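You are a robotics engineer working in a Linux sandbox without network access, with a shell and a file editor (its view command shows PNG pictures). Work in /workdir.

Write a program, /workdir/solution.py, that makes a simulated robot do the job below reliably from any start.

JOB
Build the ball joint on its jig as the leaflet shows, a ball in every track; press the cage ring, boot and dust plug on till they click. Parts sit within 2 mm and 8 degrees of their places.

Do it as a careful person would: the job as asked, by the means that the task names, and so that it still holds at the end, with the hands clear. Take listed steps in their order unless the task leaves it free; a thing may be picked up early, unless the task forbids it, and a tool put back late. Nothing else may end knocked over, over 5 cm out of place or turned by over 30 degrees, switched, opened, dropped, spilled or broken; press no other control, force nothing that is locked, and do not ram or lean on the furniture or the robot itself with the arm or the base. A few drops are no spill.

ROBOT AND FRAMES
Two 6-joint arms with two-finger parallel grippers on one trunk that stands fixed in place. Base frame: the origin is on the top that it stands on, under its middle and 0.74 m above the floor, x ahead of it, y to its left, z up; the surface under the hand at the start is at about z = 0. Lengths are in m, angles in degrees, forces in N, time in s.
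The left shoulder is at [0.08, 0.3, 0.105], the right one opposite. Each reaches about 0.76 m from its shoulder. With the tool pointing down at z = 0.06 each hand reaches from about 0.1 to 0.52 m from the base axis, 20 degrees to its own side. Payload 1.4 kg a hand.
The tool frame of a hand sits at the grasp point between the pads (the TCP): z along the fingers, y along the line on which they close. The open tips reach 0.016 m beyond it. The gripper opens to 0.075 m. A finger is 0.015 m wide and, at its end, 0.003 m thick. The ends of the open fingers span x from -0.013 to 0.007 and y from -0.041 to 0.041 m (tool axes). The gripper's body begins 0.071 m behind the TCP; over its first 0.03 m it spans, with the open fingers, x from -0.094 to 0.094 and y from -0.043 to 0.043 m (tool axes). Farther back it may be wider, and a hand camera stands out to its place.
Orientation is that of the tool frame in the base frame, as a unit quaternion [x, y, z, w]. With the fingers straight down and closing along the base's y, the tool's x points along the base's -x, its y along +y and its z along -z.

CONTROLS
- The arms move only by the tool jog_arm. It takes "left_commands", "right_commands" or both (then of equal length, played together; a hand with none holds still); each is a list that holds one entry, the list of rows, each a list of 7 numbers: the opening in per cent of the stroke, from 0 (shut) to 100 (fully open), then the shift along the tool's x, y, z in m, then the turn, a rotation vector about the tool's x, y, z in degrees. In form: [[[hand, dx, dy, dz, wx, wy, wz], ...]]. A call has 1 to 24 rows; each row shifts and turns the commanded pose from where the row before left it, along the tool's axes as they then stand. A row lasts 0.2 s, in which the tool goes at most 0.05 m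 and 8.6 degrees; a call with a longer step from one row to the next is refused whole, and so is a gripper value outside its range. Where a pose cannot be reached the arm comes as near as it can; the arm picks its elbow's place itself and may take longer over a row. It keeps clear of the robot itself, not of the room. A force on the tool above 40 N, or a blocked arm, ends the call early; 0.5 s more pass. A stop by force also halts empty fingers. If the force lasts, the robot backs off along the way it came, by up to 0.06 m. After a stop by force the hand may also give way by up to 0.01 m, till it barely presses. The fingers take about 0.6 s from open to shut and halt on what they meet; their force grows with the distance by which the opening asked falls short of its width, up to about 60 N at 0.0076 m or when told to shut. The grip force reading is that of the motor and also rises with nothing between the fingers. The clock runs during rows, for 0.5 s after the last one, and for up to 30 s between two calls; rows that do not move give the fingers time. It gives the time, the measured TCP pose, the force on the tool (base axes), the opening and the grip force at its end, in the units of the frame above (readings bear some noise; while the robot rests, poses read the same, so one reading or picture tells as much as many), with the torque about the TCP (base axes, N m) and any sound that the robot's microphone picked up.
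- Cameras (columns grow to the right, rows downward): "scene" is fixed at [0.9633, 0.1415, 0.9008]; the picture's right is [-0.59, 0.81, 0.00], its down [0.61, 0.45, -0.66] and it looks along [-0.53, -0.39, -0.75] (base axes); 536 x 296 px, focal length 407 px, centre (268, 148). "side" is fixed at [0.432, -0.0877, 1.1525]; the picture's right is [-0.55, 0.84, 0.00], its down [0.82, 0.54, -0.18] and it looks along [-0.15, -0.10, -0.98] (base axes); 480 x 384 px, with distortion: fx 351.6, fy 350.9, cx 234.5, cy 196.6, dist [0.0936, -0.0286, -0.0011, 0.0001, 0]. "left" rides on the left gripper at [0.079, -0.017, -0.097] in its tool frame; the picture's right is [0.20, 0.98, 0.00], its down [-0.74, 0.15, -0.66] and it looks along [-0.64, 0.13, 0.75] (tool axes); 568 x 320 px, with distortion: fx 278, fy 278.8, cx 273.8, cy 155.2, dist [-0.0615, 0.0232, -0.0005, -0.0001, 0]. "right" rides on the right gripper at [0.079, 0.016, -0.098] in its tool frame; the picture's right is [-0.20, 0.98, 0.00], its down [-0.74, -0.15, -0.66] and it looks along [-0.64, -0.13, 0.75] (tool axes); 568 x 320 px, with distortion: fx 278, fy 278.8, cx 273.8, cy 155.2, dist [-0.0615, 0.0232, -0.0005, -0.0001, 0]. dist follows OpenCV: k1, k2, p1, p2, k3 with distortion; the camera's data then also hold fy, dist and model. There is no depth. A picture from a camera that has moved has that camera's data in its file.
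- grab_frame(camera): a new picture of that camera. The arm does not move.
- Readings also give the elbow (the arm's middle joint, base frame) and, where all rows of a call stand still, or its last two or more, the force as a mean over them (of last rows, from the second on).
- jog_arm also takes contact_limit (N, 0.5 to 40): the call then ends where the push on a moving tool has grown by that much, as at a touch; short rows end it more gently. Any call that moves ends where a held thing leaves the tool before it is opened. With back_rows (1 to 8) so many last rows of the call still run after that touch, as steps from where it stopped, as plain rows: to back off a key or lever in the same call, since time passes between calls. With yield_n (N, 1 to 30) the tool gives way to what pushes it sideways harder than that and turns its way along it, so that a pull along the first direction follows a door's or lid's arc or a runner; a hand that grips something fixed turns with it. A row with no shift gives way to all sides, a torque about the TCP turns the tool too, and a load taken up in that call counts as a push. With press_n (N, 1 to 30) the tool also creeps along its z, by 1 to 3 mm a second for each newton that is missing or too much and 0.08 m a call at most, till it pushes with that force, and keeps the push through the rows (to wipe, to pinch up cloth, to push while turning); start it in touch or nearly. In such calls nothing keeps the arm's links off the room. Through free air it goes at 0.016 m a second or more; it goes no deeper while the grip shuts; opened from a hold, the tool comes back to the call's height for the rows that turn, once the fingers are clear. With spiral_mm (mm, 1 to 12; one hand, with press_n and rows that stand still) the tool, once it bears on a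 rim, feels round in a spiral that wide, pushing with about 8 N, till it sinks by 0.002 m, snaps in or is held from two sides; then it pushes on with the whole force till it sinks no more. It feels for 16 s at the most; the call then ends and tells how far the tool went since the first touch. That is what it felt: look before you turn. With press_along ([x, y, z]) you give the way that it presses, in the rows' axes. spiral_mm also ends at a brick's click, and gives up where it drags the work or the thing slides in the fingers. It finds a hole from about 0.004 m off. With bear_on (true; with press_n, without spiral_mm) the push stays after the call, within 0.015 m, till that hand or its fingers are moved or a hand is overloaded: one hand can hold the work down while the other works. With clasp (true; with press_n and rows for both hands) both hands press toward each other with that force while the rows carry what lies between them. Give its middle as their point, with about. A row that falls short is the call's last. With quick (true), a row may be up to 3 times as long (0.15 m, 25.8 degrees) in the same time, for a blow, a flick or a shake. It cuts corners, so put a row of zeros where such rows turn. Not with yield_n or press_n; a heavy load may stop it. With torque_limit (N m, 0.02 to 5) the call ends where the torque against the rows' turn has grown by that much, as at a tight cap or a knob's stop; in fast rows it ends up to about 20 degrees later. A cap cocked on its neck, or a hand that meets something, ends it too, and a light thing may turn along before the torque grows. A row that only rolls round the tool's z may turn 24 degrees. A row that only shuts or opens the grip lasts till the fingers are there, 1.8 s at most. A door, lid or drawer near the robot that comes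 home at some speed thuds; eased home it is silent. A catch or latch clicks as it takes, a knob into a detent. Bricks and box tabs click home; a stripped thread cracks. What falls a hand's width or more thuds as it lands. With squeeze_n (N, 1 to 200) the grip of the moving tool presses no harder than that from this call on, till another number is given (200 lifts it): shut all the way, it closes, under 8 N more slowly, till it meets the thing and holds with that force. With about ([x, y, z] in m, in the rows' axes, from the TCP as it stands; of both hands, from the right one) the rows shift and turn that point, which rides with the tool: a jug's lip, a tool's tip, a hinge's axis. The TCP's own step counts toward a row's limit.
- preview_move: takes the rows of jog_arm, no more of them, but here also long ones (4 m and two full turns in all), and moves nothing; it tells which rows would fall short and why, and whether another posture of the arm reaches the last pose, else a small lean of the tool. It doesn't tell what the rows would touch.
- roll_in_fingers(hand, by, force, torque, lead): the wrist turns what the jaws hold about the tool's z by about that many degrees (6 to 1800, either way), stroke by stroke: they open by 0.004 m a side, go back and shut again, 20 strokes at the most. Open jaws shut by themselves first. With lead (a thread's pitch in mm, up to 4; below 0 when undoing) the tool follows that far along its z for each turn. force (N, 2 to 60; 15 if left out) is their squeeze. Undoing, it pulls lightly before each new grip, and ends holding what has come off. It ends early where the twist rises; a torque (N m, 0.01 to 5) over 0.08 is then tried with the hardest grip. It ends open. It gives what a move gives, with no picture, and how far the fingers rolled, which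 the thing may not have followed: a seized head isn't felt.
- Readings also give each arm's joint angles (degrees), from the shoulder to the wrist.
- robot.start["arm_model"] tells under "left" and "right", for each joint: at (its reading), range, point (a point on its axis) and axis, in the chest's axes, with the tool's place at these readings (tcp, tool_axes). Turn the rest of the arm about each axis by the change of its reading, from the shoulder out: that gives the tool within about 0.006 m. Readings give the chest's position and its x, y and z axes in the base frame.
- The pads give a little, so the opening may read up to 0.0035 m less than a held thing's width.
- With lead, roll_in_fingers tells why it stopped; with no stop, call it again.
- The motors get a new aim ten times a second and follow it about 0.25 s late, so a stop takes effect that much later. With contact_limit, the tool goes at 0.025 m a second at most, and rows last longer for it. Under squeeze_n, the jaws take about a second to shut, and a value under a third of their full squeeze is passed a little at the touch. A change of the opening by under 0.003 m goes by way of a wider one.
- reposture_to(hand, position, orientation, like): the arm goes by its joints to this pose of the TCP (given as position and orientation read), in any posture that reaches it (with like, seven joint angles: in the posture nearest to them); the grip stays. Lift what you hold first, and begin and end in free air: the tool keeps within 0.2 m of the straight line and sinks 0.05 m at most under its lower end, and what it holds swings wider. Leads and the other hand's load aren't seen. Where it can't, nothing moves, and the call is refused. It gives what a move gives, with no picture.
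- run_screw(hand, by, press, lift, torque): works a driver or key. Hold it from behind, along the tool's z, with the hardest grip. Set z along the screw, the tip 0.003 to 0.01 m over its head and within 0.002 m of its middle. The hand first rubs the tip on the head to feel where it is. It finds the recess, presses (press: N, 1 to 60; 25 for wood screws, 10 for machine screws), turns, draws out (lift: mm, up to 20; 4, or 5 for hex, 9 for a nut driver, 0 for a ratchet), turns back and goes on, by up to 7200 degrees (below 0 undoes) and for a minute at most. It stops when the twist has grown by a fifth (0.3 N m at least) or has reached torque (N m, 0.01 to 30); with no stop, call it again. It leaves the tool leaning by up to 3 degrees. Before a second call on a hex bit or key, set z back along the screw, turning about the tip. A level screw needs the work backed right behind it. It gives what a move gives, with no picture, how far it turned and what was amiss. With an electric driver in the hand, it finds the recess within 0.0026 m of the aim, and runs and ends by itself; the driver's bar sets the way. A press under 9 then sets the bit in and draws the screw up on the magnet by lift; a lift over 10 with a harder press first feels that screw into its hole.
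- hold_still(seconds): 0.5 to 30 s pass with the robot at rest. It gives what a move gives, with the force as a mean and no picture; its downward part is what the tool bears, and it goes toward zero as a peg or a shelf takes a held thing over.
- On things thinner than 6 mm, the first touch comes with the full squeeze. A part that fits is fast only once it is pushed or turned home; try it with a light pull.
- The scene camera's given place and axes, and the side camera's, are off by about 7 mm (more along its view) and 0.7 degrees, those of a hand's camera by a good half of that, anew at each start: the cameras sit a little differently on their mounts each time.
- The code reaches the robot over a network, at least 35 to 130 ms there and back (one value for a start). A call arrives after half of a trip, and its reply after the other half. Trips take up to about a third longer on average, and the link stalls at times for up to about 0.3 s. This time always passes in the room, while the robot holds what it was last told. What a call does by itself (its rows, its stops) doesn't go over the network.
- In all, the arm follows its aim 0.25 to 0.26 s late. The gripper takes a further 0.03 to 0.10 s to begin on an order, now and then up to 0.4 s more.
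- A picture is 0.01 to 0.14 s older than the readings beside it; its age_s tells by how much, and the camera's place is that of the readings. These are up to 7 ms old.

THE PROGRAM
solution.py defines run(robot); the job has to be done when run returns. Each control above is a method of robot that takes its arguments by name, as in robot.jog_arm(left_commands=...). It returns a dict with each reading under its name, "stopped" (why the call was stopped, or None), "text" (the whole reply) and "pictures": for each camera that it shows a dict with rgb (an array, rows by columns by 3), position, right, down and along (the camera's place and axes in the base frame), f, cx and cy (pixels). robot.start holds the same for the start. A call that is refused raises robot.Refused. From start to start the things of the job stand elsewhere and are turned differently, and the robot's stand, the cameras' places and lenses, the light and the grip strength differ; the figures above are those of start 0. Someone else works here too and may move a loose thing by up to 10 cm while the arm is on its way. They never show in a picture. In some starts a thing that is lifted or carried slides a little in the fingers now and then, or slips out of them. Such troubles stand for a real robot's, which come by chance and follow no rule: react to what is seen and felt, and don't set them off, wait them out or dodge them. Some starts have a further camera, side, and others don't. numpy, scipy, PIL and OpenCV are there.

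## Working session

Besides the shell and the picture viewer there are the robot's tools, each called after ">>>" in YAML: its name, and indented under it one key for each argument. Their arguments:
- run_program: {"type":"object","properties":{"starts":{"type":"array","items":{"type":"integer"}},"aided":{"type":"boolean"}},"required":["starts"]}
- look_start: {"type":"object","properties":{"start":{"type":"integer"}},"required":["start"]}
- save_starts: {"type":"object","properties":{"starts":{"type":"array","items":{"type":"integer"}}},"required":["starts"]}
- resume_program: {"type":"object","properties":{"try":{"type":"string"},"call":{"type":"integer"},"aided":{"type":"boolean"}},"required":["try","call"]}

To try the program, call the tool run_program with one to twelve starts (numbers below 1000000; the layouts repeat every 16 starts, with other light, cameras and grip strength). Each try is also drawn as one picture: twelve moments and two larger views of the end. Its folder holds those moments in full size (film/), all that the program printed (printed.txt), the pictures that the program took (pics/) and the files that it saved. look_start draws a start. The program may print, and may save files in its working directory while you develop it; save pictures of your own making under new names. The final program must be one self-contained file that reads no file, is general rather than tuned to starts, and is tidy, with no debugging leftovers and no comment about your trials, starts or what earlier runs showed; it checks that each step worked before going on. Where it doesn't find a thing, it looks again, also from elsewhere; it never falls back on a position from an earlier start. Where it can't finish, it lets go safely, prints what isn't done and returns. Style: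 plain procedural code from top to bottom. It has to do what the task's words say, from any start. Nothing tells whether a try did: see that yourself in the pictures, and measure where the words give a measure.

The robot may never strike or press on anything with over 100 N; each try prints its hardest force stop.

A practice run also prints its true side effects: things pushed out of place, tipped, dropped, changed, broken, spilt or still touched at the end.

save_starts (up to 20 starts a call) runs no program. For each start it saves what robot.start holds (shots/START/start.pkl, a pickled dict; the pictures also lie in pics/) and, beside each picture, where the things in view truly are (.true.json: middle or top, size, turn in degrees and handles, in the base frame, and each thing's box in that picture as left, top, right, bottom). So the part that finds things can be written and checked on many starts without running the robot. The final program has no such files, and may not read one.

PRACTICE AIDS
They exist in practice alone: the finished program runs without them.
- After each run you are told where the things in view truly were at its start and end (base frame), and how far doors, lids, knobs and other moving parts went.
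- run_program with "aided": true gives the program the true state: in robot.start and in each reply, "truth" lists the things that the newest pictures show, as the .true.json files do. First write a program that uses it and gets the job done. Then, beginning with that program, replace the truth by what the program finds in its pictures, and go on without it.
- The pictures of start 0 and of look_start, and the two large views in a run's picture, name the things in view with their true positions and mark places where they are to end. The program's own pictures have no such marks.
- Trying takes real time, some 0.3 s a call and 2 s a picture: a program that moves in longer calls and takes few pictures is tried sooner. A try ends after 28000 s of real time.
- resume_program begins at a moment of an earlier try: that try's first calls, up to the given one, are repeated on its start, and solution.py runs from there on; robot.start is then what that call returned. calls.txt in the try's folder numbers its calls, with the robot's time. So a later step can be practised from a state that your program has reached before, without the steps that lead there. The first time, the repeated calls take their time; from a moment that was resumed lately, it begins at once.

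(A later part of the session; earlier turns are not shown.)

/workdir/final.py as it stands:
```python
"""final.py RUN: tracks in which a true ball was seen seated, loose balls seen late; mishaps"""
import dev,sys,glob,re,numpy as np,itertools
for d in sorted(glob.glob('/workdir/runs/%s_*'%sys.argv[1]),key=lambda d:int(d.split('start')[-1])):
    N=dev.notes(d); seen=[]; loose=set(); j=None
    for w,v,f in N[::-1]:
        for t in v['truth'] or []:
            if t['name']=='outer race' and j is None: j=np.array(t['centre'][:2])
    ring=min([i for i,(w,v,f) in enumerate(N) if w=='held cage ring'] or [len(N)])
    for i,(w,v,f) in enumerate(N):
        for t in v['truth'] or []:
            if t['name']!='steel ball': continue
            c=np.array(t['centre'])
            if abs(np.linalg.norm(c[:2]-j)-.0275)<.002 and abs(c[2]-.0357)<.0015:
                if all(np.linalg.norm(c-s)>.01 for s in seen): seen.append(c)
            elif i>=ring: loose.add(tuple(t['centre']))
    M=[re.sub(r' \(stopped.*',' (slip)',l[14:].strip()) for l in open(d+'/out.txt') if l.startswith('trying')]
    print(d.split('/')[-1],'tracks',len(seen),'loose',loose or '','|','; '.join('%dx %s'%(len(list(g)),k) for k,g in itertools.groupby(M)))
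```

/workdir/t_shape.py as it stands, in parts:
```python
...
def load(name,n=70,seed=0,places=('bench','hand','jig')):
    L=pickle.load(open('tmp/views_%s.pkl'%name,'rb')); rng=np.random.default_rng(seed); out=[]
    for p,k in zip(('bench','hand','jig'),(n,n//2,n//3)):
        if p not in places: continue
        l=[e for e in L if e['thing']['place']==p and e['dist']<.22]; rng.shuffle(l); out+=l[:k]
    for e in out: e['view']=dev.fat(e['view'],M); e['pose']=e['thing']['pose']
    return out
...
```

```bash
cd /workdir && for d in runs/0{19,20,22,23,25,27,31,33,34}_*; do f=$d/printed.txt; [ -f $d/out.txt ] && f=$d/out.txt; n=$(grep -c "boot does not go\|boot did not\|plug did not\|jig cannot" $f); [ $n -gt 0 ] && echo $d $n; done
cat > pitchstat.py <<'E'
"""pitch of the tool in the last picture that shows the boot held over the jig, and the number of pictures it took"""
import sys,glob,json,numpy as np,re
JIG={0:(.33,-.017),8:(.33,-.017),15:(.33,-.017),1:(.292,-.175),4:(.221,-.104),14:(.2215,-.175),3:(.174,.221)}
for k in (2,5,7): JIG[k]=(.283,.271)
for k in (6,9,11,13): JIG[k]=(.283,.17)
for k in (10,12): JIG[k]=(.283,.07)
from scipy.spatial.transform import Rotation as R
M={"left": (78.56, -16.32, -97.38, -34.35, -27.97, 74.69), "right": (78.65, 16.21, -98.46, -29.52, -36.22, 96.81)}
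for r in sys.argv[1:]:
  for d in sorted(glob.glob('/workdir/runs/%s_*'%r)):
    s=int(d.split('start')[1]); fs=sorted(glob.glob(d+'/pics/*_[lr]*.json'),key=lambda f:int(f.split('/')[-1].split('_')[0])); row=[]
    for f in fs[len(fs)//2:]:
        if 'true' in f: continue
        c=json.load(open(f)); c=c.get('camera',c) if isinstance(c.get('camera'),dict) else c
        h='left' if 'left' in f else 'right'; C=np.array([c['right'],c['down'],c['along']]).T
        T=C@R.from_rotvec(np.radians(M[h][3:])).as_matrix().T; p=np.array(c['position'])-T@np.array(M[h][:3])/1000
        if np.linalg.norm(p[:2]-JIG[s%16])<0.035 and 0.095<p[2]<0.155:
            row.append('%s%d'%(h[0],round(np.degrees(np.arccos(-T[2,2]))*(1 if T[2,0]<0 else -1))))
    print(d[-12:],s%16,' '.join(row[-24:]))
E
python3 pitchstat.py 031 033 034
```

```text
runs/019_start1 3
runs/019_start8 3
runs/019_start9 2
runs/020_start28 1
runs/022_start24 1
runs/023_start109 1
runs/031_start140 1
runs/031_start145 1
runs/033_start156 1
runs/034_start168 3
031_start136 8 l24 l23 l24 l24 l24 l24 l17 l14 l15 l15
031_start137 9 l15 l15 l15 l14 l6 l6 l5 l7 l6 l6
031_start138 10 r16 r17 r16 r17 r17 r18 l7 l8 l8 l7
031_start139 11 l-24 l-24 r25 r25 r25 r25 r25 r25 r25 r25 r25 r25 r26 l10 l11 l11 l10
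031_start140 12 r16 r17 r17 r17 r17 l12 l13 l12 l13 l14 l13
031_start141 13 l3 l3 l3 l3 l3 l3 l-4 l-4 l-4 l-5
031_start142 14 r7 r8 r7 r7 r7 r6 r11 r11 r12 r11
031_start144 0 l17 l18 l19 l18 l19 r12 r13 r14 r15 r13 r13
031_start145 1 r-16 r-17 r-16 r-16 r25 r25 r25 r25 r25 r25 r24 r24 r25 r25 r25 r25 r8 r8 r8 r8
033_start140 12 r11 r17 r17 r17 r17 r17 r17 r17 l12 l13 l12
033_start145 1 r-16 r-16 r-16 r24 r24 r24 r24 r24 r9 r9 r10 r9
033_start146 2 l9 l9 l8 l7 l3 l2 l3 l3 l3 l3
033_start147 3 l9 l8 l8 l9 l9 l8 l10 l10 l9 l10 l8
033_start148 4 r12 r12 r12 r13 r12 r12 r12 l-18 l-17 l-18 l-18 l-19
033_start149 5 l12 l12 l12 l11 l11 l6 l6 l7 l6
033_start150 6 l9 l9 l9 l10 l10 l9 l9 l10 l13 l13 l12
033_start151 7 l11 l11 l10 l11 l11 l11 l5 l6 l6 l5
033_start156 12 r11 r17 r16 r17 r17 r16 r18 r18 r18 r18 r17 r18 r17 r17 r17 r17 l12 l13
033_start159 15 l14 l14 l14 l15 r9 r10 r10 r12
034_start160 0 l22 l22 l22 l22 l22 l22 l22 l22 r12 r12 r15 r15 r14
034_start161 1 r-17 r-17 r25 r25 r25 r24 r9 r8 r9 r8
034_start162 2 l8 l8 l8 l7 l3 l3 l4 l4 l4
034_start163 3 l9 l9 l9 l9 l9 l9 l8 l8 l8 l13 l14 l15 l13
034_start164 4 r-8 r12 r12 r13 r12 r12 r-4 r-4 r-4 r-5
034_start165 5 l11 l11 l11 l10 l6 l7 l8 l8
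034_start166 6 l9 l9 l9 l9 l9 l9 l9 l13 l14 l13
034_start167 7 l10 l10 l10 l10 l5 l6 l6 l5
034_start168 8 l25 l24 l25 l25 l25 l25 l26 l26 l27 l14 l14 l15 l14 l14 l15 l15 l15 l16 l16 l15 l15 l16 l17 l18
034_start169 9 l20 l21 l20 l20 l5 l5 l5 l4
```

```bash
cd /workdir && cat tmp/sol_dev.py; sed -n '/SNAP [0-9]* boot/,/SNAP [0-9]* dust/p' runs/033_start156/out.txt | cut -c1-230 | head -70
```

```text
import sys; sys.path.insert(0,'/workdir')
from main import *
import dev2
def body(job):
    prepare(job); print('missing',missing(job))
    while still_to_fit(job):
        kind=still_to_fit(job)[0]; job['snap'](kind); fit_part(job,kind)
    job['snap']('end'); stand_clear(job); print('DONE'); print('DONE',file=sys.__stdout__)
def run(robot): dev2.wrap_run(robot,body)
SNAP 418 boot clock 235
422 #155 boot 0.76 323 [ 291.34 -206.87   -1.26] y-0.1 t0.7 TRUE c [ 294. -207.   35.] d [-2.47  0.49 -1.51] yaw 22.0 tilt 0
424 #156 boot 0.79 328 [ 292.19 -205.89   -0.5 ] y-0.1 t0.6 TRUE c [ 294. -207.   35.] d [-1.72  1.44 -0.75] yaw 22.0 tilt 0
426 #157 boot 0.78 339 [ 292.16 -204.99   -0.08] y-0.0 t0.5 TRUE c [ 294. -207.   35.] d [-1.73  2.28 -0.33] yaw 22.0 tilt 0
429     shut on boot 30.8 tips 52.5 
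431 #158 held boot 0.74 314 [ 290.7  -204.89   13.78] y0.3 t0.5 TRUE c [ 292. -208.   49.] d [-1.1   3.36 -0.47] yaw 23.0 tilt 0
437 #159 held boot 0.75 315 [276.09  74.85  70.9 ] y-29.6 t0.3 TRUE c [282.  71. 104.] d [-5.76  3.72  1.65] yaw -7.0 tilt 0
437 #160 jig 0.74 86 [277.61  73.59   1.76] y0.7 t0.4 
441 #161 held boot 0.77 315 [277.36  72.31  52.15] y-29.3 t0.4 TRUE c [284.  69.  87.] d [-6.67  3.53 -0.1 ] yaw -7.0 tilt 0
441 #162 jig 0.79 103 [276.82  73.7    0.  ] y0.8 t0.2 
441  off [-0.23 -1.29 52.15] -0.1 tilt 0.5 
446 #163 held boot 0.76 315 [277.52  73.37  53.47] y-29.2 t0.6 TRUE c [283.  70.  88.] d [-5.56  3.02  0.22] yaw -7.0 tilt 1
446 #164 jig 0.79 111 [277.03  72.54   0.38] y0.6 t0.2 
446  off [ 0.86  0.4  53.13] 0.1 tilt 0.6 
453 #165 held boot 0.76 315 [277.84  74.73  49.39] y-29.2 t0.1 TRUE c [284.  71.  84.] d [-6.12  3.67  0.14] yaw -7.0 tilt 0
453 #166 jig 0.79 116 [276.63  73.09   0.35] y0.7 t0.2 
453  off [ 1.9   0.85 49.05] 0.1 tilt 0.1 
460 #167 held boot 0.76 315 [277.3   70.58  54.3 ] y-29.5 t0.6 TRUE c [283.  68.  90.] d [-5.58  2.9  -0.96] yaw -7.0 tilt 0
460 #168 jig 0.80 100 [277.63  72.66  -0.78] y0.8 t0.1 
460  off [-1.32 -1.67 55.03] -0.3 tilt 0.5 
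462 #169 held boot 0.75 315 [278.59  76.05  48.71] y-29.2 t0.6 TRUE c [285.  72.  84.] d [-6.49  3.69 -0.54] yaw -7.0 tilt 1
462 #170 jig 0.77 119 [276.79  72.83  -0.02] y0.7 t0.2 
462  down [ 3.19  1.85 48.73] 0.1 tilt 0.6 of 43.5  
465 #171 held boot 0.74 315 [278.2   75.81  48.79] y-29.1 t0.7 TRUE c [284.  72.  84.] d [-5.97  3.43 -0.46] yaw -7.0 tilt 1
465 #172 jig 0.78 118 [276.71  72.9    0.07] y0.7 t0.0 
465  down [ 2.75  1.78 48.73] 0.2 tilt 0.7 of 43.5  
469 #173 held boot 0.75 315 [278.67  75.74  49.28] y-29.4 t0.6 TRUE c [284.  72.  84.] d [-5.5   3.42  0.03] yaw -7.0 tilt 1
469 #174 jig 0.77 117 [277.14  73.06   0.56] y0.6 t0.1 
469  down [ 2.75  1.56 48.75] -0.1 tilt 0.5 of 43.5  
473 #175 held boot 0.77 315 [278.21  75.31  48.88] y-29.4 t0.8 TRUE c [284.  72.  84.] d [-6.01  2.86 -0.37] yaw -7.0 tilt 1
473 #176 jig 0.77 116 [276.74  72.6    0.08] y0.7 t0.1 
473  down [ 2.6   1.57 48.82] -0.1 tilt 0.9 of 43.5  
trying again: the boot did not click
478 #177 held boot 0.75 314 [275.83  74.49  70.92] y-28.9 t0.5 TRUE c [281.  71. 106.] d [-5.12  3.2  -0.33] yaw -7.0 tilt 1
478 #178 jig 0.73 79 [277.76  72.8    0.61] y0.6 t0.2 
486 #179 held boot 0.76 315 [277.48  74.4   52.53] y-29.8 t0.9 TRUE c [283.  71.  87.] d [-5.44  2.87  0.27] yaw -8.0 tilt 1
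486 #180 jig 0.77 109 [277.28  73.2    0.19] y0.7 t0.1 
486  off [ 0.86  0.98 52.34] -0.5 tilt 0.8 
493 #181 held boot 0.75 314 [276.46  73.9   51.33] y-29.2 t0.4 TRUE c [282.  71.  86.] d [-5.44  2.69  0.08] yaw -7.0 tilt 1
493 #182 jig 0.79 114 [276.97  72.74   0.2 ] y0.8 t0.1 
493  off [ 0.14  1.27 51.14] 0.1 tilt 0.3 
496 #183 held boot 0.75 315 [277.18  73.25  53.1 ] y-29.2 t0.1 TRUE c [283.  70.  88.] d [-5.78  3.17 -0.15] yaw -7.0 tilt 0
496 #184 jig 0.79 106 [276.66  72.67   0.13] y0.7 t0.1 
496  off [ 0.71  0.23 52.98] 0.1 tilt 0.2 
498 #185 held boot 0.76 315 [277.18  73.38  43.23] y-29.5 t0.2 TRUE c [283.  70.  78.] d [-5.9   3.44 -0.02] yaw -7.0 tilt 0
498 #186 jig 0.81 117 [277.34  73.5   -0.04] y0.8 t0.1 
498  down [-0.11  0.06 43.24] -0.3 tilt 0.2 of 43.5  
499  press 5 [-0.58 -0.48 38.83]  
500  press 9 [-0.68 -0.68 37.58] snap 
504 #187 jig 0.77 366 [277.59  72.56  -0.35] y0.7 t0.1 
504 #188 mounted boot 0.78 295 [277.06  72.65  39.06] y-29.3 t0.4 TRUE c [283.  70.  74.] d [-5.83  2.88 -0.19] yaw -7.0 tilt 0
SNAP 504 dust plug clock 237
```

```bash
cd /workdir && cp tmp/sol_dev.py solution.py; rm -rf runs/00[0-8]_*/pics runs/01[0-9]_*/pics; df -h /workdir | tail -1
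```

```text
/dev/vda        252G   32G   50G  40% /
```

>>> run_program:
  starts: [170,171,172,173,174,175,176,177,184,191,192,200]
  aided: true

```text
start 170: the program ran to its end; ended at 626 s after 535 calls; force stops 0; side effects: none; picture: runs/035_start170/film.png
truly, at the start (base frame, m): outer race middle [0.118, 0.072, 0.013], turned -47.0 degrees; ball cage middle [0.387, 0.195, 0.009], turned 6.0 degrees; inner race middle [0.199, 0.203, 0.017], turned -150.0 degrees; steel ball middle [0.228, -0.255, 0.008], turned 176.0 degrees; steel ball middle [0.521, -0.24, 0.008], turned -145.0 degrees; steel ball middle [0.105, -0.055, 0.008], turned -165.0 degrees; steel ball middle [0.481, -0.268, 0.008], turned 83.0 degrees; steel ball middle [0.298, 0.183, 0.008], turned -136.0 degrees; steel ball middle [0.26, 0.175, 0.008], turned 93.0 degrees; cage ring middle [0.409, 0.104, 0.006], turned 34.0 degrees; rubber boot middle [0.415, -0.153, 0.035], turned -1.0 degrees; dust plug middle [0.211, 0.331, 0.015], turned 68.0 degrees; stepped jaw middle [0.383, -0.319, 0.012], turned -87.0 degrees; stepped jaw middle [0.327, -0.319, 0.012], turned -96.0 degrees; stepped jaw middle [0.267, -0.319, 0.012], turned -86.0 degrees; ball holder middle [0.263, -0.165, 0.005], turned -90.0 degrees
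truly, at the end (base frame, m): outer race middle [0.283, 0.07, 0.033], turned -30.0 degrees; ball cage middle [0.283, 0.07, 0.034], turned 29.0 degrees; inner race middle [0.283, 0.07, 0.042], turned 149.0 degrees; steel ball middle [0.282, 0.042, 0.036], turned -38.0 degrees; steel ball middle [0.307, 0.084, 0.036], turned -48.0 degrees; steel ball middle [0.259, 0.056, 0.036], turned -57.0 degrees; steel ball middle [0.283, 0.098, 0.036], turned 130.0 degrees; steel ball middle [0.26, 0.084, 0.036], turned 42.0 degrees; cage ring middle [0.283, 0.07, 0.05], turned -27.0 degrees; rubber boot middle [0.283, 0.07, 0.074], turned 26.0 degrees; dust plug middle [0.283, 0.07, 0.113], turned -23.0 degrees; roller middle [0.128, 0.512, 0.016], turned -90.0 degrees; roller middle [0.128, 0.545, 0.016], turned -90.0 degrees; roller middle [0.128, 0.578, 0.016], turned -90.0 degrees; thumb nut middle [0.253, 0.545, 0.007], turned -180.0 degrees; roller rest middle [0.128, 0.578, 0.01], turned -90.0 degrees
DONE

start 171: the program ran to its end; ended at 641 s after 559 calls; force stops 0; side effects: none; picture: runs/035_start171/film.png
truly, at the start (base frame, m): outer race middle [0.158, 0.056, 0.013], turned 74.0 degrees; ball cage middle [0.279, 0.314, 0.009], turned 109.0 degrees; inner race middle [0.372, 0.298, 0.017], turned 114.0 degrees; steel ball middle [0.33, 0.205, 0.018], turned -7.0 degrees; steel ball middle [0.239, 0.055, 0.008], turned 79.0 degrees; steel ball middle [0.317, 0.132, 0.018], turned -83.0 degrees; steel ball middle [0.139, 0.191, 0.008], turned 7.0 degrees; steel ball middle [0.087, -0.124, 0.008], turned -41.0 degrees; steel ball middle [0.387, 0.014, 0.008], turned 151.0 degrees; cage ring middle [0.323, 0.057, 0.006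], turned -65.0 degrees; rubber boot middle [0.492, -0.11, 0.035], turned -136.0 degrees; dust plug middle [0.412, 0.123, 0.015], turned -125.0 degrees; stepped jaw middle [0.383, -0.219, 0.012], turned -87.0 degrees; stepped jaw middle [0.327, -0.219, 0.012], turned -96.0 degrees; stepped jaw middle [0.267, -0.219, 0.012], turned -86.0 degrees; leaflet middle [0.593, 0.195, 0.133], turned -101.0 degrees
truly, at the end (base frame, m): outer race middle [0.283, 0.17, 0.033], turned 90.0 degrees; steel ball middle [0.307, 0.184, 0.036], turned -17.0 degrees; steel ball middle [0.259, 0.184, 0.036], turned 92.0 degrees; steel ball middle [0.307, 0.156, 0.035], turned -69.0 degrees; steel ball middle [0.282, 0.198, 0.036], turned -80.0 degrees; steel ball middle [0.282, 0.143, 0.036], turned -34.0 degrees; steel ball middle [0.259, 0.156, 0.036], turned -119.0 degrees; cage ring middle [0.282, 0.17, 0.05], turned -51.0 degrees; rubber boot middle [0.283, 0.17, 0.074], turned -91.0 degrees; dust plug middle [0.283, 0.17, 0.113], turned -66.0 degrees; roller middle [0.128, 0.612, 0.016], turned -90.0 degrees; roller middle [0.128, 0.645, 0.016], turned -90.0 degrees; thumb nut middle [0.253, 0.645, 0.007], turned -180.0 degrees; roller middle [0.128, 0.678, 0.016], turned -90.0 degrees; setting ring middle [0.266, -0.67, 0.013], turned 180.0 degrees; roller rest middle [0.128, 0.678, 0.01], turned -90.0 degrees
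DONE

start 172: the program ran to its end; ended at 535 s after 479 calls; force stops 0; side effects: none; picture: runs/035_start172/film.png
truly, at the start (base frame, m): outer race middle [0.128, 0.127, 0.013], turned 28.0 degrees; ball cage middle [0.253, -0.059, 0.009], turned -137.0 degrees; inner race middle [0.256, 0.258, 0.017], turned -108.0 degrees; steel ball middle [0.484, -0.216, 0.008], turned -36.0 degrees; steel ball middle [0.124, -0.053, 0.018], turned -145.0 degrees; steel ball middle [0.319, -0.119, 0.008], turned 149.0 degrees; steel ball middle [0.379, -0.146, 0.008], turned 155.0 degrees; steel ball middle [0.429, -0.079, 0.008], turned -3.0 degrees; steel ball middle [0.434, 0.046, 0.008], turned 67.0 degrees; cage ring middle [0.366, -0.01, 0.006], turned -161.0 degrees; rubber boot middle [0.294, -0.207, 0.035], turned 172.0 degrees; dust plug middle [0.339, 0.171, 0.015], turned -106.0 degrees; stepped jaw middle [0.383, -0.319, 0.012], turned -87.0 degrees; stepped jaw middle [0.327, -0.319, 0.012], turned -96.0 degrees; stepped jaw middle [0.267, -0.319, 0.012], turned -86.0 degrees; leaflet middle [0.567, 0.117, 0.133], turned -88.0 degrees
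truly, at the end (base frame, m): outer race middle [0.283, 0.07, 0.033], turned 30.0 degrees; ball cage middle [0.283, 0.07, 0.034], turned -91.0 degrees; inner race middle [0.283, 0.07, 0.042], turned -150.0 degrees; steel ball middle [0.307, 0.084, 0.036], turned -17.0 degrees; steel ball middle [0.283, 0.042, 0.036], turned -132.0 degrees; steel ball middle [0.283, 0.097, 0.036], turned 132.0 degrees; steel ball middle [0.307, 0.056, 0.036], turned -71.0 degrees; steel ball middle [0.259, 0.056, 0.036], turned -174.0 degrees; steel ball middle [0.259, 0.083, 0.036], turned -173.0 degrees; cage ring middle [0.283, 0.07, 0.05], turned -85.0 degrees; rubber boot middle [0.283, 0.07, 0.074], turned -157.0 degrees; dust plug middle [0.283, 0.07, 0.113], turned -117.0 degrees; stepped jaw middle [0.267, -0.319, 0.012], turned -86.0 degrees; stepped jaw middle [0.327, -0.319, 0.012], turned -96.0 degrees; stepped jaw middle [0.383, -0.319, 0.012], turned -87.0 degrees; setting ring middle [0.266, -0.77, 0.013], turned 180.0 degrees
DONE

start 173: the program ran to its end; ended at 527 s after 459 calls; force stops 0; side effects: none; picture: runs/035_start173/film.png
truly, at the start (base frame, m): outer race middle [0.348, 0.329, 0.013], turned 178.0 degrees; ball cage middle [0.313, 0.472, 0.009], turned -137.0 degrees; inner race middle [0.252, 0.028, 0.017], turned -123.0 degrees; steel ball middle [0.103, 0.022, 0.008], turned -21.0 degrees; steel ball middle [0.154, -0.018, 0.008], turned -43.0 degrees; steel ball middle [0.07, -0.042, 0.008], turned 152.0 degrees; steel ball middle [0.451, -0.125, 0.008], turned -31.0 degrees; steel ball middle [0.344, -0.002, 0.008], turned -94.0 degrees; steel ball middle [0.335, 0.066, 0.008], turned -74.0 degrees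; cage ring middle [0.225, 0.308, 0.006], turned 9.0 degrees; rubber boot middle [0.142, 0.14, 0.035], turned -8.0 degrees; dust plug middle [0.154, 0.354, 0.015], turned -115.0 degrees; stepped jaw middle [0.383, -0.219, 0.012], turned -87.0 degrees; stepped jaw middle [0.327, -0.219, 0.012], turned -96.0 degrees; stepped jaw middle [0.267, -0.219, 0.012], turned -86.0 degrees; leaflet middle [0.585, 0.177, 0.133], turned -80.0 degrees
truly, at the end (base frame, m): outer race middle [0.283, 0.17, 0.033], turned 150.0 degrees; ball cage middle [0.282, 0.17, 0.034], turned 150.0 degrees; inner race middle [0.283, 0.17, 0.042], turned -90.0 degrees; steel ball middle [0.307, 0.156, 0.036], turned 38.0 degrees; steel ball middle [0.283, 0.197, 0.036], turned -56.0 degrees; steel ball middle [0.283, 0.142, 0.036], turned -131.0 degrees; steel ball middle [0.306, 0.183, 0.036], turned 100.0 degrees; steel ball middle [0.259, 0.156, 0.036], turned -57.0 degrees; steel ball middle [0.259, 0.183, 0.036], turned -70.0 degrees; cage ring middle [0.282, 0.17, 0.05], turned -20.0 degrees; rubber boot middle [0.283, 0.17, 0.074], turned 6.0 degrees; dust plug middle [0.283, 0.17, 0.113], turned -101.0 degrees; stepped jaw middle [0.383, -0.219, 0.012], turned -87.0 degrees; stepped jaw middle [0.327, -0.219, 0.012], turned -96.0 degrees; stepped jaw middle [0.267, -0.219, 0.012], turned -86.0 degrees; roller middle [0.128, 0.612, 0.016], turned -90.0 degrees
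DONE

start 174: the program ran to its end; ended at 603 s after 531 calls; force stops 0; side effects: none; picture: runs/035_start174/film.png
truly, at the start (base frame, m): outer race middle [0.005, -0.149, 0.013], turned 153.0 degrees; ball cage middle [0.104, 0.042, 0.009], turned 85.0 degrees; inner race middle [0.363, -0.116, 0.017], turned -62.0 degrees; steel ball middle [0.262, -0.277, 0.008], turned -79.0 degrees; steel ball middle [0.358, -0.547, 0.008], turned -139.0 degrees; steel ball middle [0.429, -0.347, 0.018], turned 22.0 degrees; steel ball middle [0.191, -0.214, 0.018], turned 13.0 degrees; steel ball middle [0.481, -0.233, 0.008], turned 175.0 degrees; steel ball middle [0.475, -0.286, 0.008], turned -48.0 degrees; cage ring middle [0.3, -0.044, 0.006], turned -129.0 degrees; rubber boot middle [0.174, -0.355, 0.035], turned -20.0 degrees; dust plug middle [0.351, -0.215, 0.015], turned 23.0 degrees; ball holder middle [0.373, -0.355, 0.005], turned -45.0 degrees; stepped jaw middle [0.527, -0.418, 0.012], turned -51.0 degrees; stepped jaw middle [0.485, -0.461, 0.012], turned -41.0 degrees; stepped jaw middle [0.567, -0.378, 0.012], turned -42.0 degrees
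truly, at the end (base frame, m): outer race middle [0.221, -0.175, 0.033], turned -45.0 degrees; ball cage middle [0.221, -0.175, 0.034], turned -105.0 degrees; inner race middle [0.221, -0.175, 0.042], turned -105.0 degrees; steel ball middle [0.194, -0.182, 0.036], turned -29.0 degrees; steel ball middle [0.248, -0.168, 0.036], turned -86.0 degrees; steel ball middle [0.214, -0.201, 0.036], turned 37.0 degrees; steel ball middle [0.228, -0.148, 0.036], turned -80.0 degrees; cage ring middle [0.221, -0.175, 0.05], turned -174.0 degrees; rubber boot middle [0.221, -0.175, 0.074], turned 84.0 degrees; dust plug middle [0.221, -0.174, 0.113], turned 42.0 degrees; ball holder middle [0.373, -0.355, 0.005], turned -45.0 degrees; stepped jaw middle [0.485, -0.461, 0.012], turned -41.0 degrees; leaflet middle [0.559, -0.057, 0.133], turned -45.0 degrees; stepped jaw middle [0.527, -0.418, 0.012], turned -51.0 degrees
DONE

start 175: the simulator could not run this start; take another

start 176: the program ran to its end; ended at 578 s after 546 calls; force stops 0; side effects: none; picture: runs/035_start176/film.png
truly, at the start (base frame, m): outer race middle [0.179, -0.026, 0.013], turned -32.0 degrees; ball cage middle [0.103, 0.092, 0.009], turned 113.0 degrees; inner race middle [0.482, -0.084, 0.017], turned 26.0 degrees; steel ball middle [0.535, -0.151, 0.008], turned 123.0 degrees; steel ball middle [0.268, -0.021, 0.018], turned -158.0 degrees; steel ball middle [0.297, -0.145, 0.008], turned 9.0 degrees; steel ball middle [0.637, -0.135, 0.008], turned 61.0 degrees; steel ball middle [0.17, 0.059, 0.008], turned 82.0 degrees; steel ball middle [0.237, 0.082, 0.008], turned 37.0 degrees; cage ring middle [0.207, -0.194, 0.006], turned 121.0 degrees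; rubber boot middle [0.454, 0.085, 0.035], turned -126.0 degrees; dust plug middle [0.386, -0.139, 0.015], turned -134.0 degrees; ball holder middle [0.565, -0.037, 0.005], turned 0.0 degrees; stepped jaw middle [0.719, 0.083, 0.012], turned 3.0 degrees; stepped jaw middle [0.719, 0.027, 0.012], turned -6.0 degrees; stepped jaw middle [0.719, -0.033, 0.012], turned 4.0 degrees
truly, at the end (base frame, m): outer race middle [0.33, -0.017, 0.033], turned -60.0 degrees; ball cage middle [0.33, -0.018, 0.034], turned 61.0 degrees; inner race middle [0.33, -0.017, 0.042], turned 0.0 degrees; steel ball middle [0.316, 0.007, 0.036], turned 41.0 degrees; steel ball middle [0.343, 0.007, 0.036], turned -100.0 degrees; steel ball middle [0.316, -0.041, 0.036], turned 36.0 degrees; steel ball middle [0.357, -0.017, 0.036], turned 58.0 degrees; steel ball middle [0.344, -0.041, 0.036], turned 126.0 degrees; steel ball middle [0.303, -0.017, 0.036], turned -34.0 degrees; cage ring middle [0.33, -0.018, 0.05], turned 141.0 degrees; rubber boot middle [0.33, -0.017, 0.074], turned -138.0 degrees; dust plug middle [0.33, -0.017, 0.113], turned -116.0 degrees; roller middle [-0.112, -0.172, 0.016], turned 0.0 degrees
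DONE

start 177: the program ran to its end; ended at 497 s after 482 calls; force stops 0; side effects: none; picture: runs/035_start177/film.png
truly, at the start (base frame, m): outer race middle [0.197, -0.002, 0.013], turned 140.0 degrees; ball cage middle [0.339, -0.053, 0.009], turned -164.0 degrees; inner race middle [0.441, -0.232, 0.017], turned -17.0 degrees; steel ball middle [0.44, -0.448, 0.008], turned 44.0 degrees; steel ball middle [0.369, -0.268, 0.008], turned -80.0 degrees; steel ball middle [0.241, -0.352, 0.008], turned 172.0 degrees; steel ball middle [0.35, -0.487, 0.008], turned -80.0 degrees; steel ball middle [0.393, -0.138, 0.008], turned 104.0 degrees; steel ball middle [0.194, -0.212, 0.008], turned -97.0 degrees; cage ring middle [0.469, -0.124, 0.006], turned -161.0 degrees; rubber boot middle [0.578, -0.293, 0.035], turned 130.0 degrees; dust plug middle [0.142, 0.058, 0.015], turned 128.0 degrees; ball holder middle [0.444, -0.355, 0.005], turned -45.0 degrees; stepped jaw middle [0.556, -0.461, 0.012], turned -41.0 degrees; stepped jaw middle [0.598, -0.418, 0.012], turned -51.0 degrees; stepped jaw middle [0.638, -0.378, 0.012], turned -42.0 degrees
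truly, at the end (base frame, m): outer race middle [0.292, -0.175, 0.033], turned 135.0 degrees; ball cage middle [0.292, -0.175, 0.034], turned -165.0 degrees; inner race middle [0.292, -0.175, 0.042], turned 15.0 degrees; steel ball middle [0.312, -0.194, 0.036], turned -75.0 degrees; steel ball middle [0.319, -0.167, 0.036], turned -169.0 degrees; steel ball middle [0.3, -0.148, 0.036], turned 25.0 degrees; steel ball middle [0.285, -0.201, 0.036], turned 149.0 degrees; steel ball middle [0.265, -0.182, 0.036], turned -147.0 degrees; cage ring middle [0.292, -0.175, 0.05], turned -176.0 degrees; rubber boot middle [0.292, -0.175, 0.074], turned 160.0 degrees; dust plug middle [0.292, -0.175, 0.114], turned 39.0 degrees; ball holder middle [0.444, -0.355, 0.005], turned -45.0 degrees; leaflet middle [0.538, 0.02, 0.133], turned -45.0 degrees; stepped jaw middle [0.556, -0.461, 0.012], turned -41.0 degrees; stepped jaw middle [0.598, -0.418, 0.012], turned -51.0 degrees
DONE

start 184: the program ran to its end; ended at 754 s after 587 calls; force stops 0; side effects: none; picture: runs/035_start184/film.png
truly, at the start (base frame, m): outer race middle [0.383, -0.222, 0.013], turned 5.0 degrees; ball cage middle [0.339, 0.08, 0.009], turned 68.0 degrees; inner race middle [0.124, 0.037, 0.017], turned -96.0 degrees; steel ball middle [0.192, 0.144, 0.008], turned 162.0 degrees; steel ball middle [0.575, -0.237, 0.008], turned 51.0 degrees; steel ball middle [0.483, -0.097, 0.008], turned -9.0 degrees; steel ball middle [0.472, 0.0, 0.008], turned 78.0 degrees; steel ball middle [0.639, -0.027, 0.008], turned 162.0 degrees; steel ball middle [0.43, 0.007, 0.008], turned 80.0 degrees; cage ring middle [0.197, -0.128, 0.006], turned 165.0 degrees; rubber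 boot middle [0.548, 0.096, 0.035], turned -135.0 degrees; dust plug middle [0.231, -0.039, 0.015], turned -112.0 degrees; leaflet middle [0.463, 0.321, 0.133], turned -9.0 degrees; ball holder middle [0.565, -0.037, 0.005], turned 0.0 degrees; stepped jaw middle [0.719, 0.083, 0.012], turned 3.0 degrees; stepped jaw middle [0.719, 0.027, 0.012], turned -6.0 degrees
truly, at the end (base frame, m): outer race middle [0.33, -0.017, 0.033], turned 60.0 degrees; ball cage middle [0.33, -0.017, 0.034], turned 61.0 degrees; inner race middle [0.33, -0.017, 0.042], turned -120.0 degrees; steel ball middle [0.343, 0.007, 0.036], turned 90.0 degrees; steel ball middle [0.316, 0.007, 0.036], turned -4.0 degrees; steel ball middle [0.343, -0.041, 0.036], turned 108.0 degrees; steel ball middle [0.303, -0.017, 0.036], turned 159.0 degrees; steel ball middle [0.759, 0.002, 0.008], turned 69.0 degrees; steel ball middle [0.317, -0.041, 0.036], turned 135.0 degrees; cage ring middle [0.197, -0.128, 0.006], turned 165.0 degrees; rubber boot middle [0.548, 0.096, 0.035], turned -135.0 degrees; dust plug middle [0.231, -0.039, 0.015], turned -112.0 degrees; leaflet middle [0.477, 0.347, 0.133], turned -2.0 degrees; ball holder middle [0.565, -0.037, 0.005], turned 0.0 degrees; roller middle [-0.112, -0.172, 0.016], turned 0.0 degrees; thumb nut middle [-0.145, -0.047, 0.007], turned -90.0 degrees
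95, in approach
    thing, (hand, grasp, spot) = choose_thing(job, kind, aside)
                                 ~~~~~~~~~~~~^^^^^^^^^^^^^^^^^^
  File "/workdir/main.py", line 1989, in choose_thing
    raise Trouble("no %s was found within reach" % kind)
main.Trouble: no ball was found within reach

start 191: the program ran to its end; ended at 660 s after 584 calls; force stops 0; side effects: none; picture: runs/035_start191/film.png
truly, at the start (base frame, m): outer race middle [0.138, -0.089, 0.013], turned 79.0 degrees; ball cage middle [0.34, -0.249, 0.009], turned -149.0 degrees; inner race middle [0.469, 0.022, 0.017], turned 168.0 degrees; steel ball middle [0.649, -0.136, 0.008], turned -124.0 degrees; steel ball middle [0.479, -0.085, 0.008], turned 93.0 degrees; steel ball middle [0.665, -0.185, 0.008], turned -160.0 degrees; steel ball middle [0.429, -0.035, 0.008], turned 26.0 degrees; cage ring middle [0.132, 0.053, 0.006], turned -158.0 degrees; rubber boot middle [0.345, 0.133, 0.035], turned -161.0 degrees; dust plug middle [0.334, -0.165, 0.015], turned -166.0 degrees; leaflet middle [0.352, 0.347, 0.133], turned -2.0 degrees; ball holder middle [0.565, -0.037, 0.005], turned 0.0 degrees; stepped jaw middle [0.719, -0.033, 0.012], turned 4.0 degrees
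truly, at the end (base frame, m): outer race middle [0.33, -0.017, 0.033], turned 120.0 degrees; ball cage middle [0.33, -0.017, 0.034], turned -120.0 degrees; inner race middle [0.33, -0.017, 0.042], turned -180.0 degrees; cage ring middle [0.33, -0.017, 0.05], turned -143.0 degrees; rubber boot middle [0.33, -0.017, 0.074], turned -157.0 degrees; dust plug middle [0.33, -0.017, 0.113], turned 164.0 degrees; leaflet middle [0.352, 0.347, 0.133], turned -2.0 degrees; roller middle [-0.112, -0.172, 0.016], turned 0.0 degrees
DONE

start 192: the program ran to its end; ended at 641 s after 555 calls; force stops 0; side effects: none; picture: runs/035_start192/film.png
truly, at the start (base frame, m): outer race middle [0.179, -0.026, 0.013], turned -32.0 degrees; ball cage middle [0.103, 0.092, 0.009], turned 113.0 degrees; inner race middle [0.482, -0.084, 0.017], turned 26.0 degrees; steel ball middle [0.535, -0.151, 0.008], turned 123.0 degrees; steel ball middle [0.637, -0.135, 0.008], turned 61.0 degrees; cage ring middle [0.207, -0.194, 0.006], turned 121.0 degrees; rubber boot middle [0.454, 0.085, 0.035], turned -126.0 degrees; dust plug middle [0.386, -0.139, 0.015], turned -134.0 degrees; ball holder middle [0.565, -0.037, 0.005], turned 0.0 degrees; stepped jaw middle [0.719, 0.083, 0.012], turned 3.0 degrees; stepped jaw middle [0.719, 0.027, 0.012], turned -6.0 degrees; stepped jaw middle [0.719, -0.033, 0.012], turned 4.0 degrees
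truly, at the end (base frame, m): outer race middle [0.33, -0.017, 0.033], turned -60.0 degrees; ball cage middle [0.329, -0.017, 0.034], turned 60.0 degrees; inner race middle [0.33, -0.017, 0.042], turned 60.0 degrees; cage ring middle [0.329, -0.017, 0.05], turned 136.0 degrees; rubber boot middle [0.33, -0.017, 0.074], turned -140.0 degrees; dust plug middle [0.33, -0.017, 0.113], turned -118.0 degrees; roller middle [-0.112, -0.172, 0.016], turned 0.0 degrees
DONE

start 200: the program ran to its end; ended at 614 s after 528 calls; force stops 0; side effects: none; picture: runs/035_start200/film.png
truly, at the start (base frame, m): outer race middle [0.383, -0.222, 0.013], turned 5.0 degrees; ball cage middle [0.339, 0.08, 0.009], turned 68.0 degrees; inner race middle [0.124, 0.037, 0.017], turned -96.0 degrees; steel ball middle [0.192, 0.144, 0.008], turned 162.0 degrees; steel ball middle [0.575, -0.237, 0.008], turned 51.0 degrees; steel ball middle [0.483, -0.097, 0.008], turned -9.0 degrees; steel ball middle [0.472, 0.0, 0.008], turned 78.0 degrees; steel ball middle [0.639, -0.027, 0.008], turned 162.0 degrees; steel ball middle [0.43, 0.007, 0.008], turned 80.0 degrees; cage ring middle [0.197, -0.128, 0.006], turned 165.0 degrees; rubber boot middle [0.548, 0.096, 0.035], turned -135.0 degrees; dust plug middle [0.231, -0.039, 0.015], turned -112.0 degrees; leaflet middle [0.463, 0.321, 0.133], turned -9.0 degrees; ball holder middle [0.565, -0.037, 0.005], turned 0.0 degrees; stepped jaw middle [0.719, 0.083, 0.012], turned 3.0 degrees; stepped jaw middle [0.719, 0.027, 0.012], turned -6.0 degrees
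truly, at the end (base frame, m): outer race middle [0.33, -0.017, 0.033], turned 60.0 degrees; ball cage middle [0.33, -0.017, 0.034], turned 60.0 degrees; inner race middle [0.33, -0.017, 0.042], turned -120.0 degrees; steel ball middle [0.343, 0.007, 0.036], turned 89.0 degrees; steel ball middle [0.357, -0.017, 0.036], turned 49.0 degrees; steel ball middle [0.343, -0.041, 0.036], turned 113.0 degrees; steel ball middle [0.302, -0.018, 0.036], turned 40.0 degrees; steel ball middle [0.316, 0.007, 0.036], turned 107.0 degrees; steel ball middle [0.316, -0.041, 0.036], turned 137.0 degrees; cage ring middle [0.33, -0.017, 0.05], turned 150.0 degrees; rubber boot middle [0.33, -0.017, 0.074], turned -165.0 degrees; dust plug middle [0.33, -0.017, 0.113], turned -83.0 degrees; leaflet middle [0.463, 0.321, 0.133], turned -9.0 degrees; roller middle [-0.112, -0.172, 0.016], turned 0.0 degrees
DONE
```

```bash
cd /workdir; python3 final.py 035 | cut -c1-260; grep -n "SNAP\|trying\|not in" runs/035_start184/out.txt | cut -c1-160
```

```text
035_start170 tracks 6 loose  | 
035_start171 tracks 6 loose  | 1x the ball is not where it was seen
035_start172 tracks 6 loose  | 
035_start173 tracks 6 loose  | 
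035_start174 tracks 6 loose  | 1x the right arm fell short; 1x the dust plug is not where it was seen
035_start176 tracks 6 loose  | 
035_start177 tracks 6 loose  | 
035_start184 tracks 5 loose  | 1x the right arm was stopped (slip); 5x the ball is not where it was seen
035_start191 tracks 6 loose  | 1x the outer race is not where it was seen; 1x the ball cage does not go in; 1x the right arm fell short
035_start192 tracks 6 loose  | 1x the inner race is not where it was seen
035_start200 tracks 6 loose  | 1x the left hand has come down on something
19:SNAP 38 outer race clock 220
41:SNAP 79 ball cage clock 220
63:SNAP 128 inner race clock 220
82:SNAP 159 ball clock 220
104:SNAP 193 ball clock 220
127:SNAP 231 ball clock 220
150:SNAP 267 ball clock 220
184:SNAP 320 ball clock 234
194:trying again: the right arm was stopped (stopped in row 1 (right hand): the held thing left the tool; the commanded pose is now the measured one)
197:trying again: the ball is not where it was seen
216:SNAP 388 ball clock 234
219:trying again: the ball is not where it was seen
226:trying again: the ball is not where it was seen
233:trying again: the ball is not where it was seen
240:trying again: the ball is not where it was seen
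269:SNAP 587 fail clock 234
```

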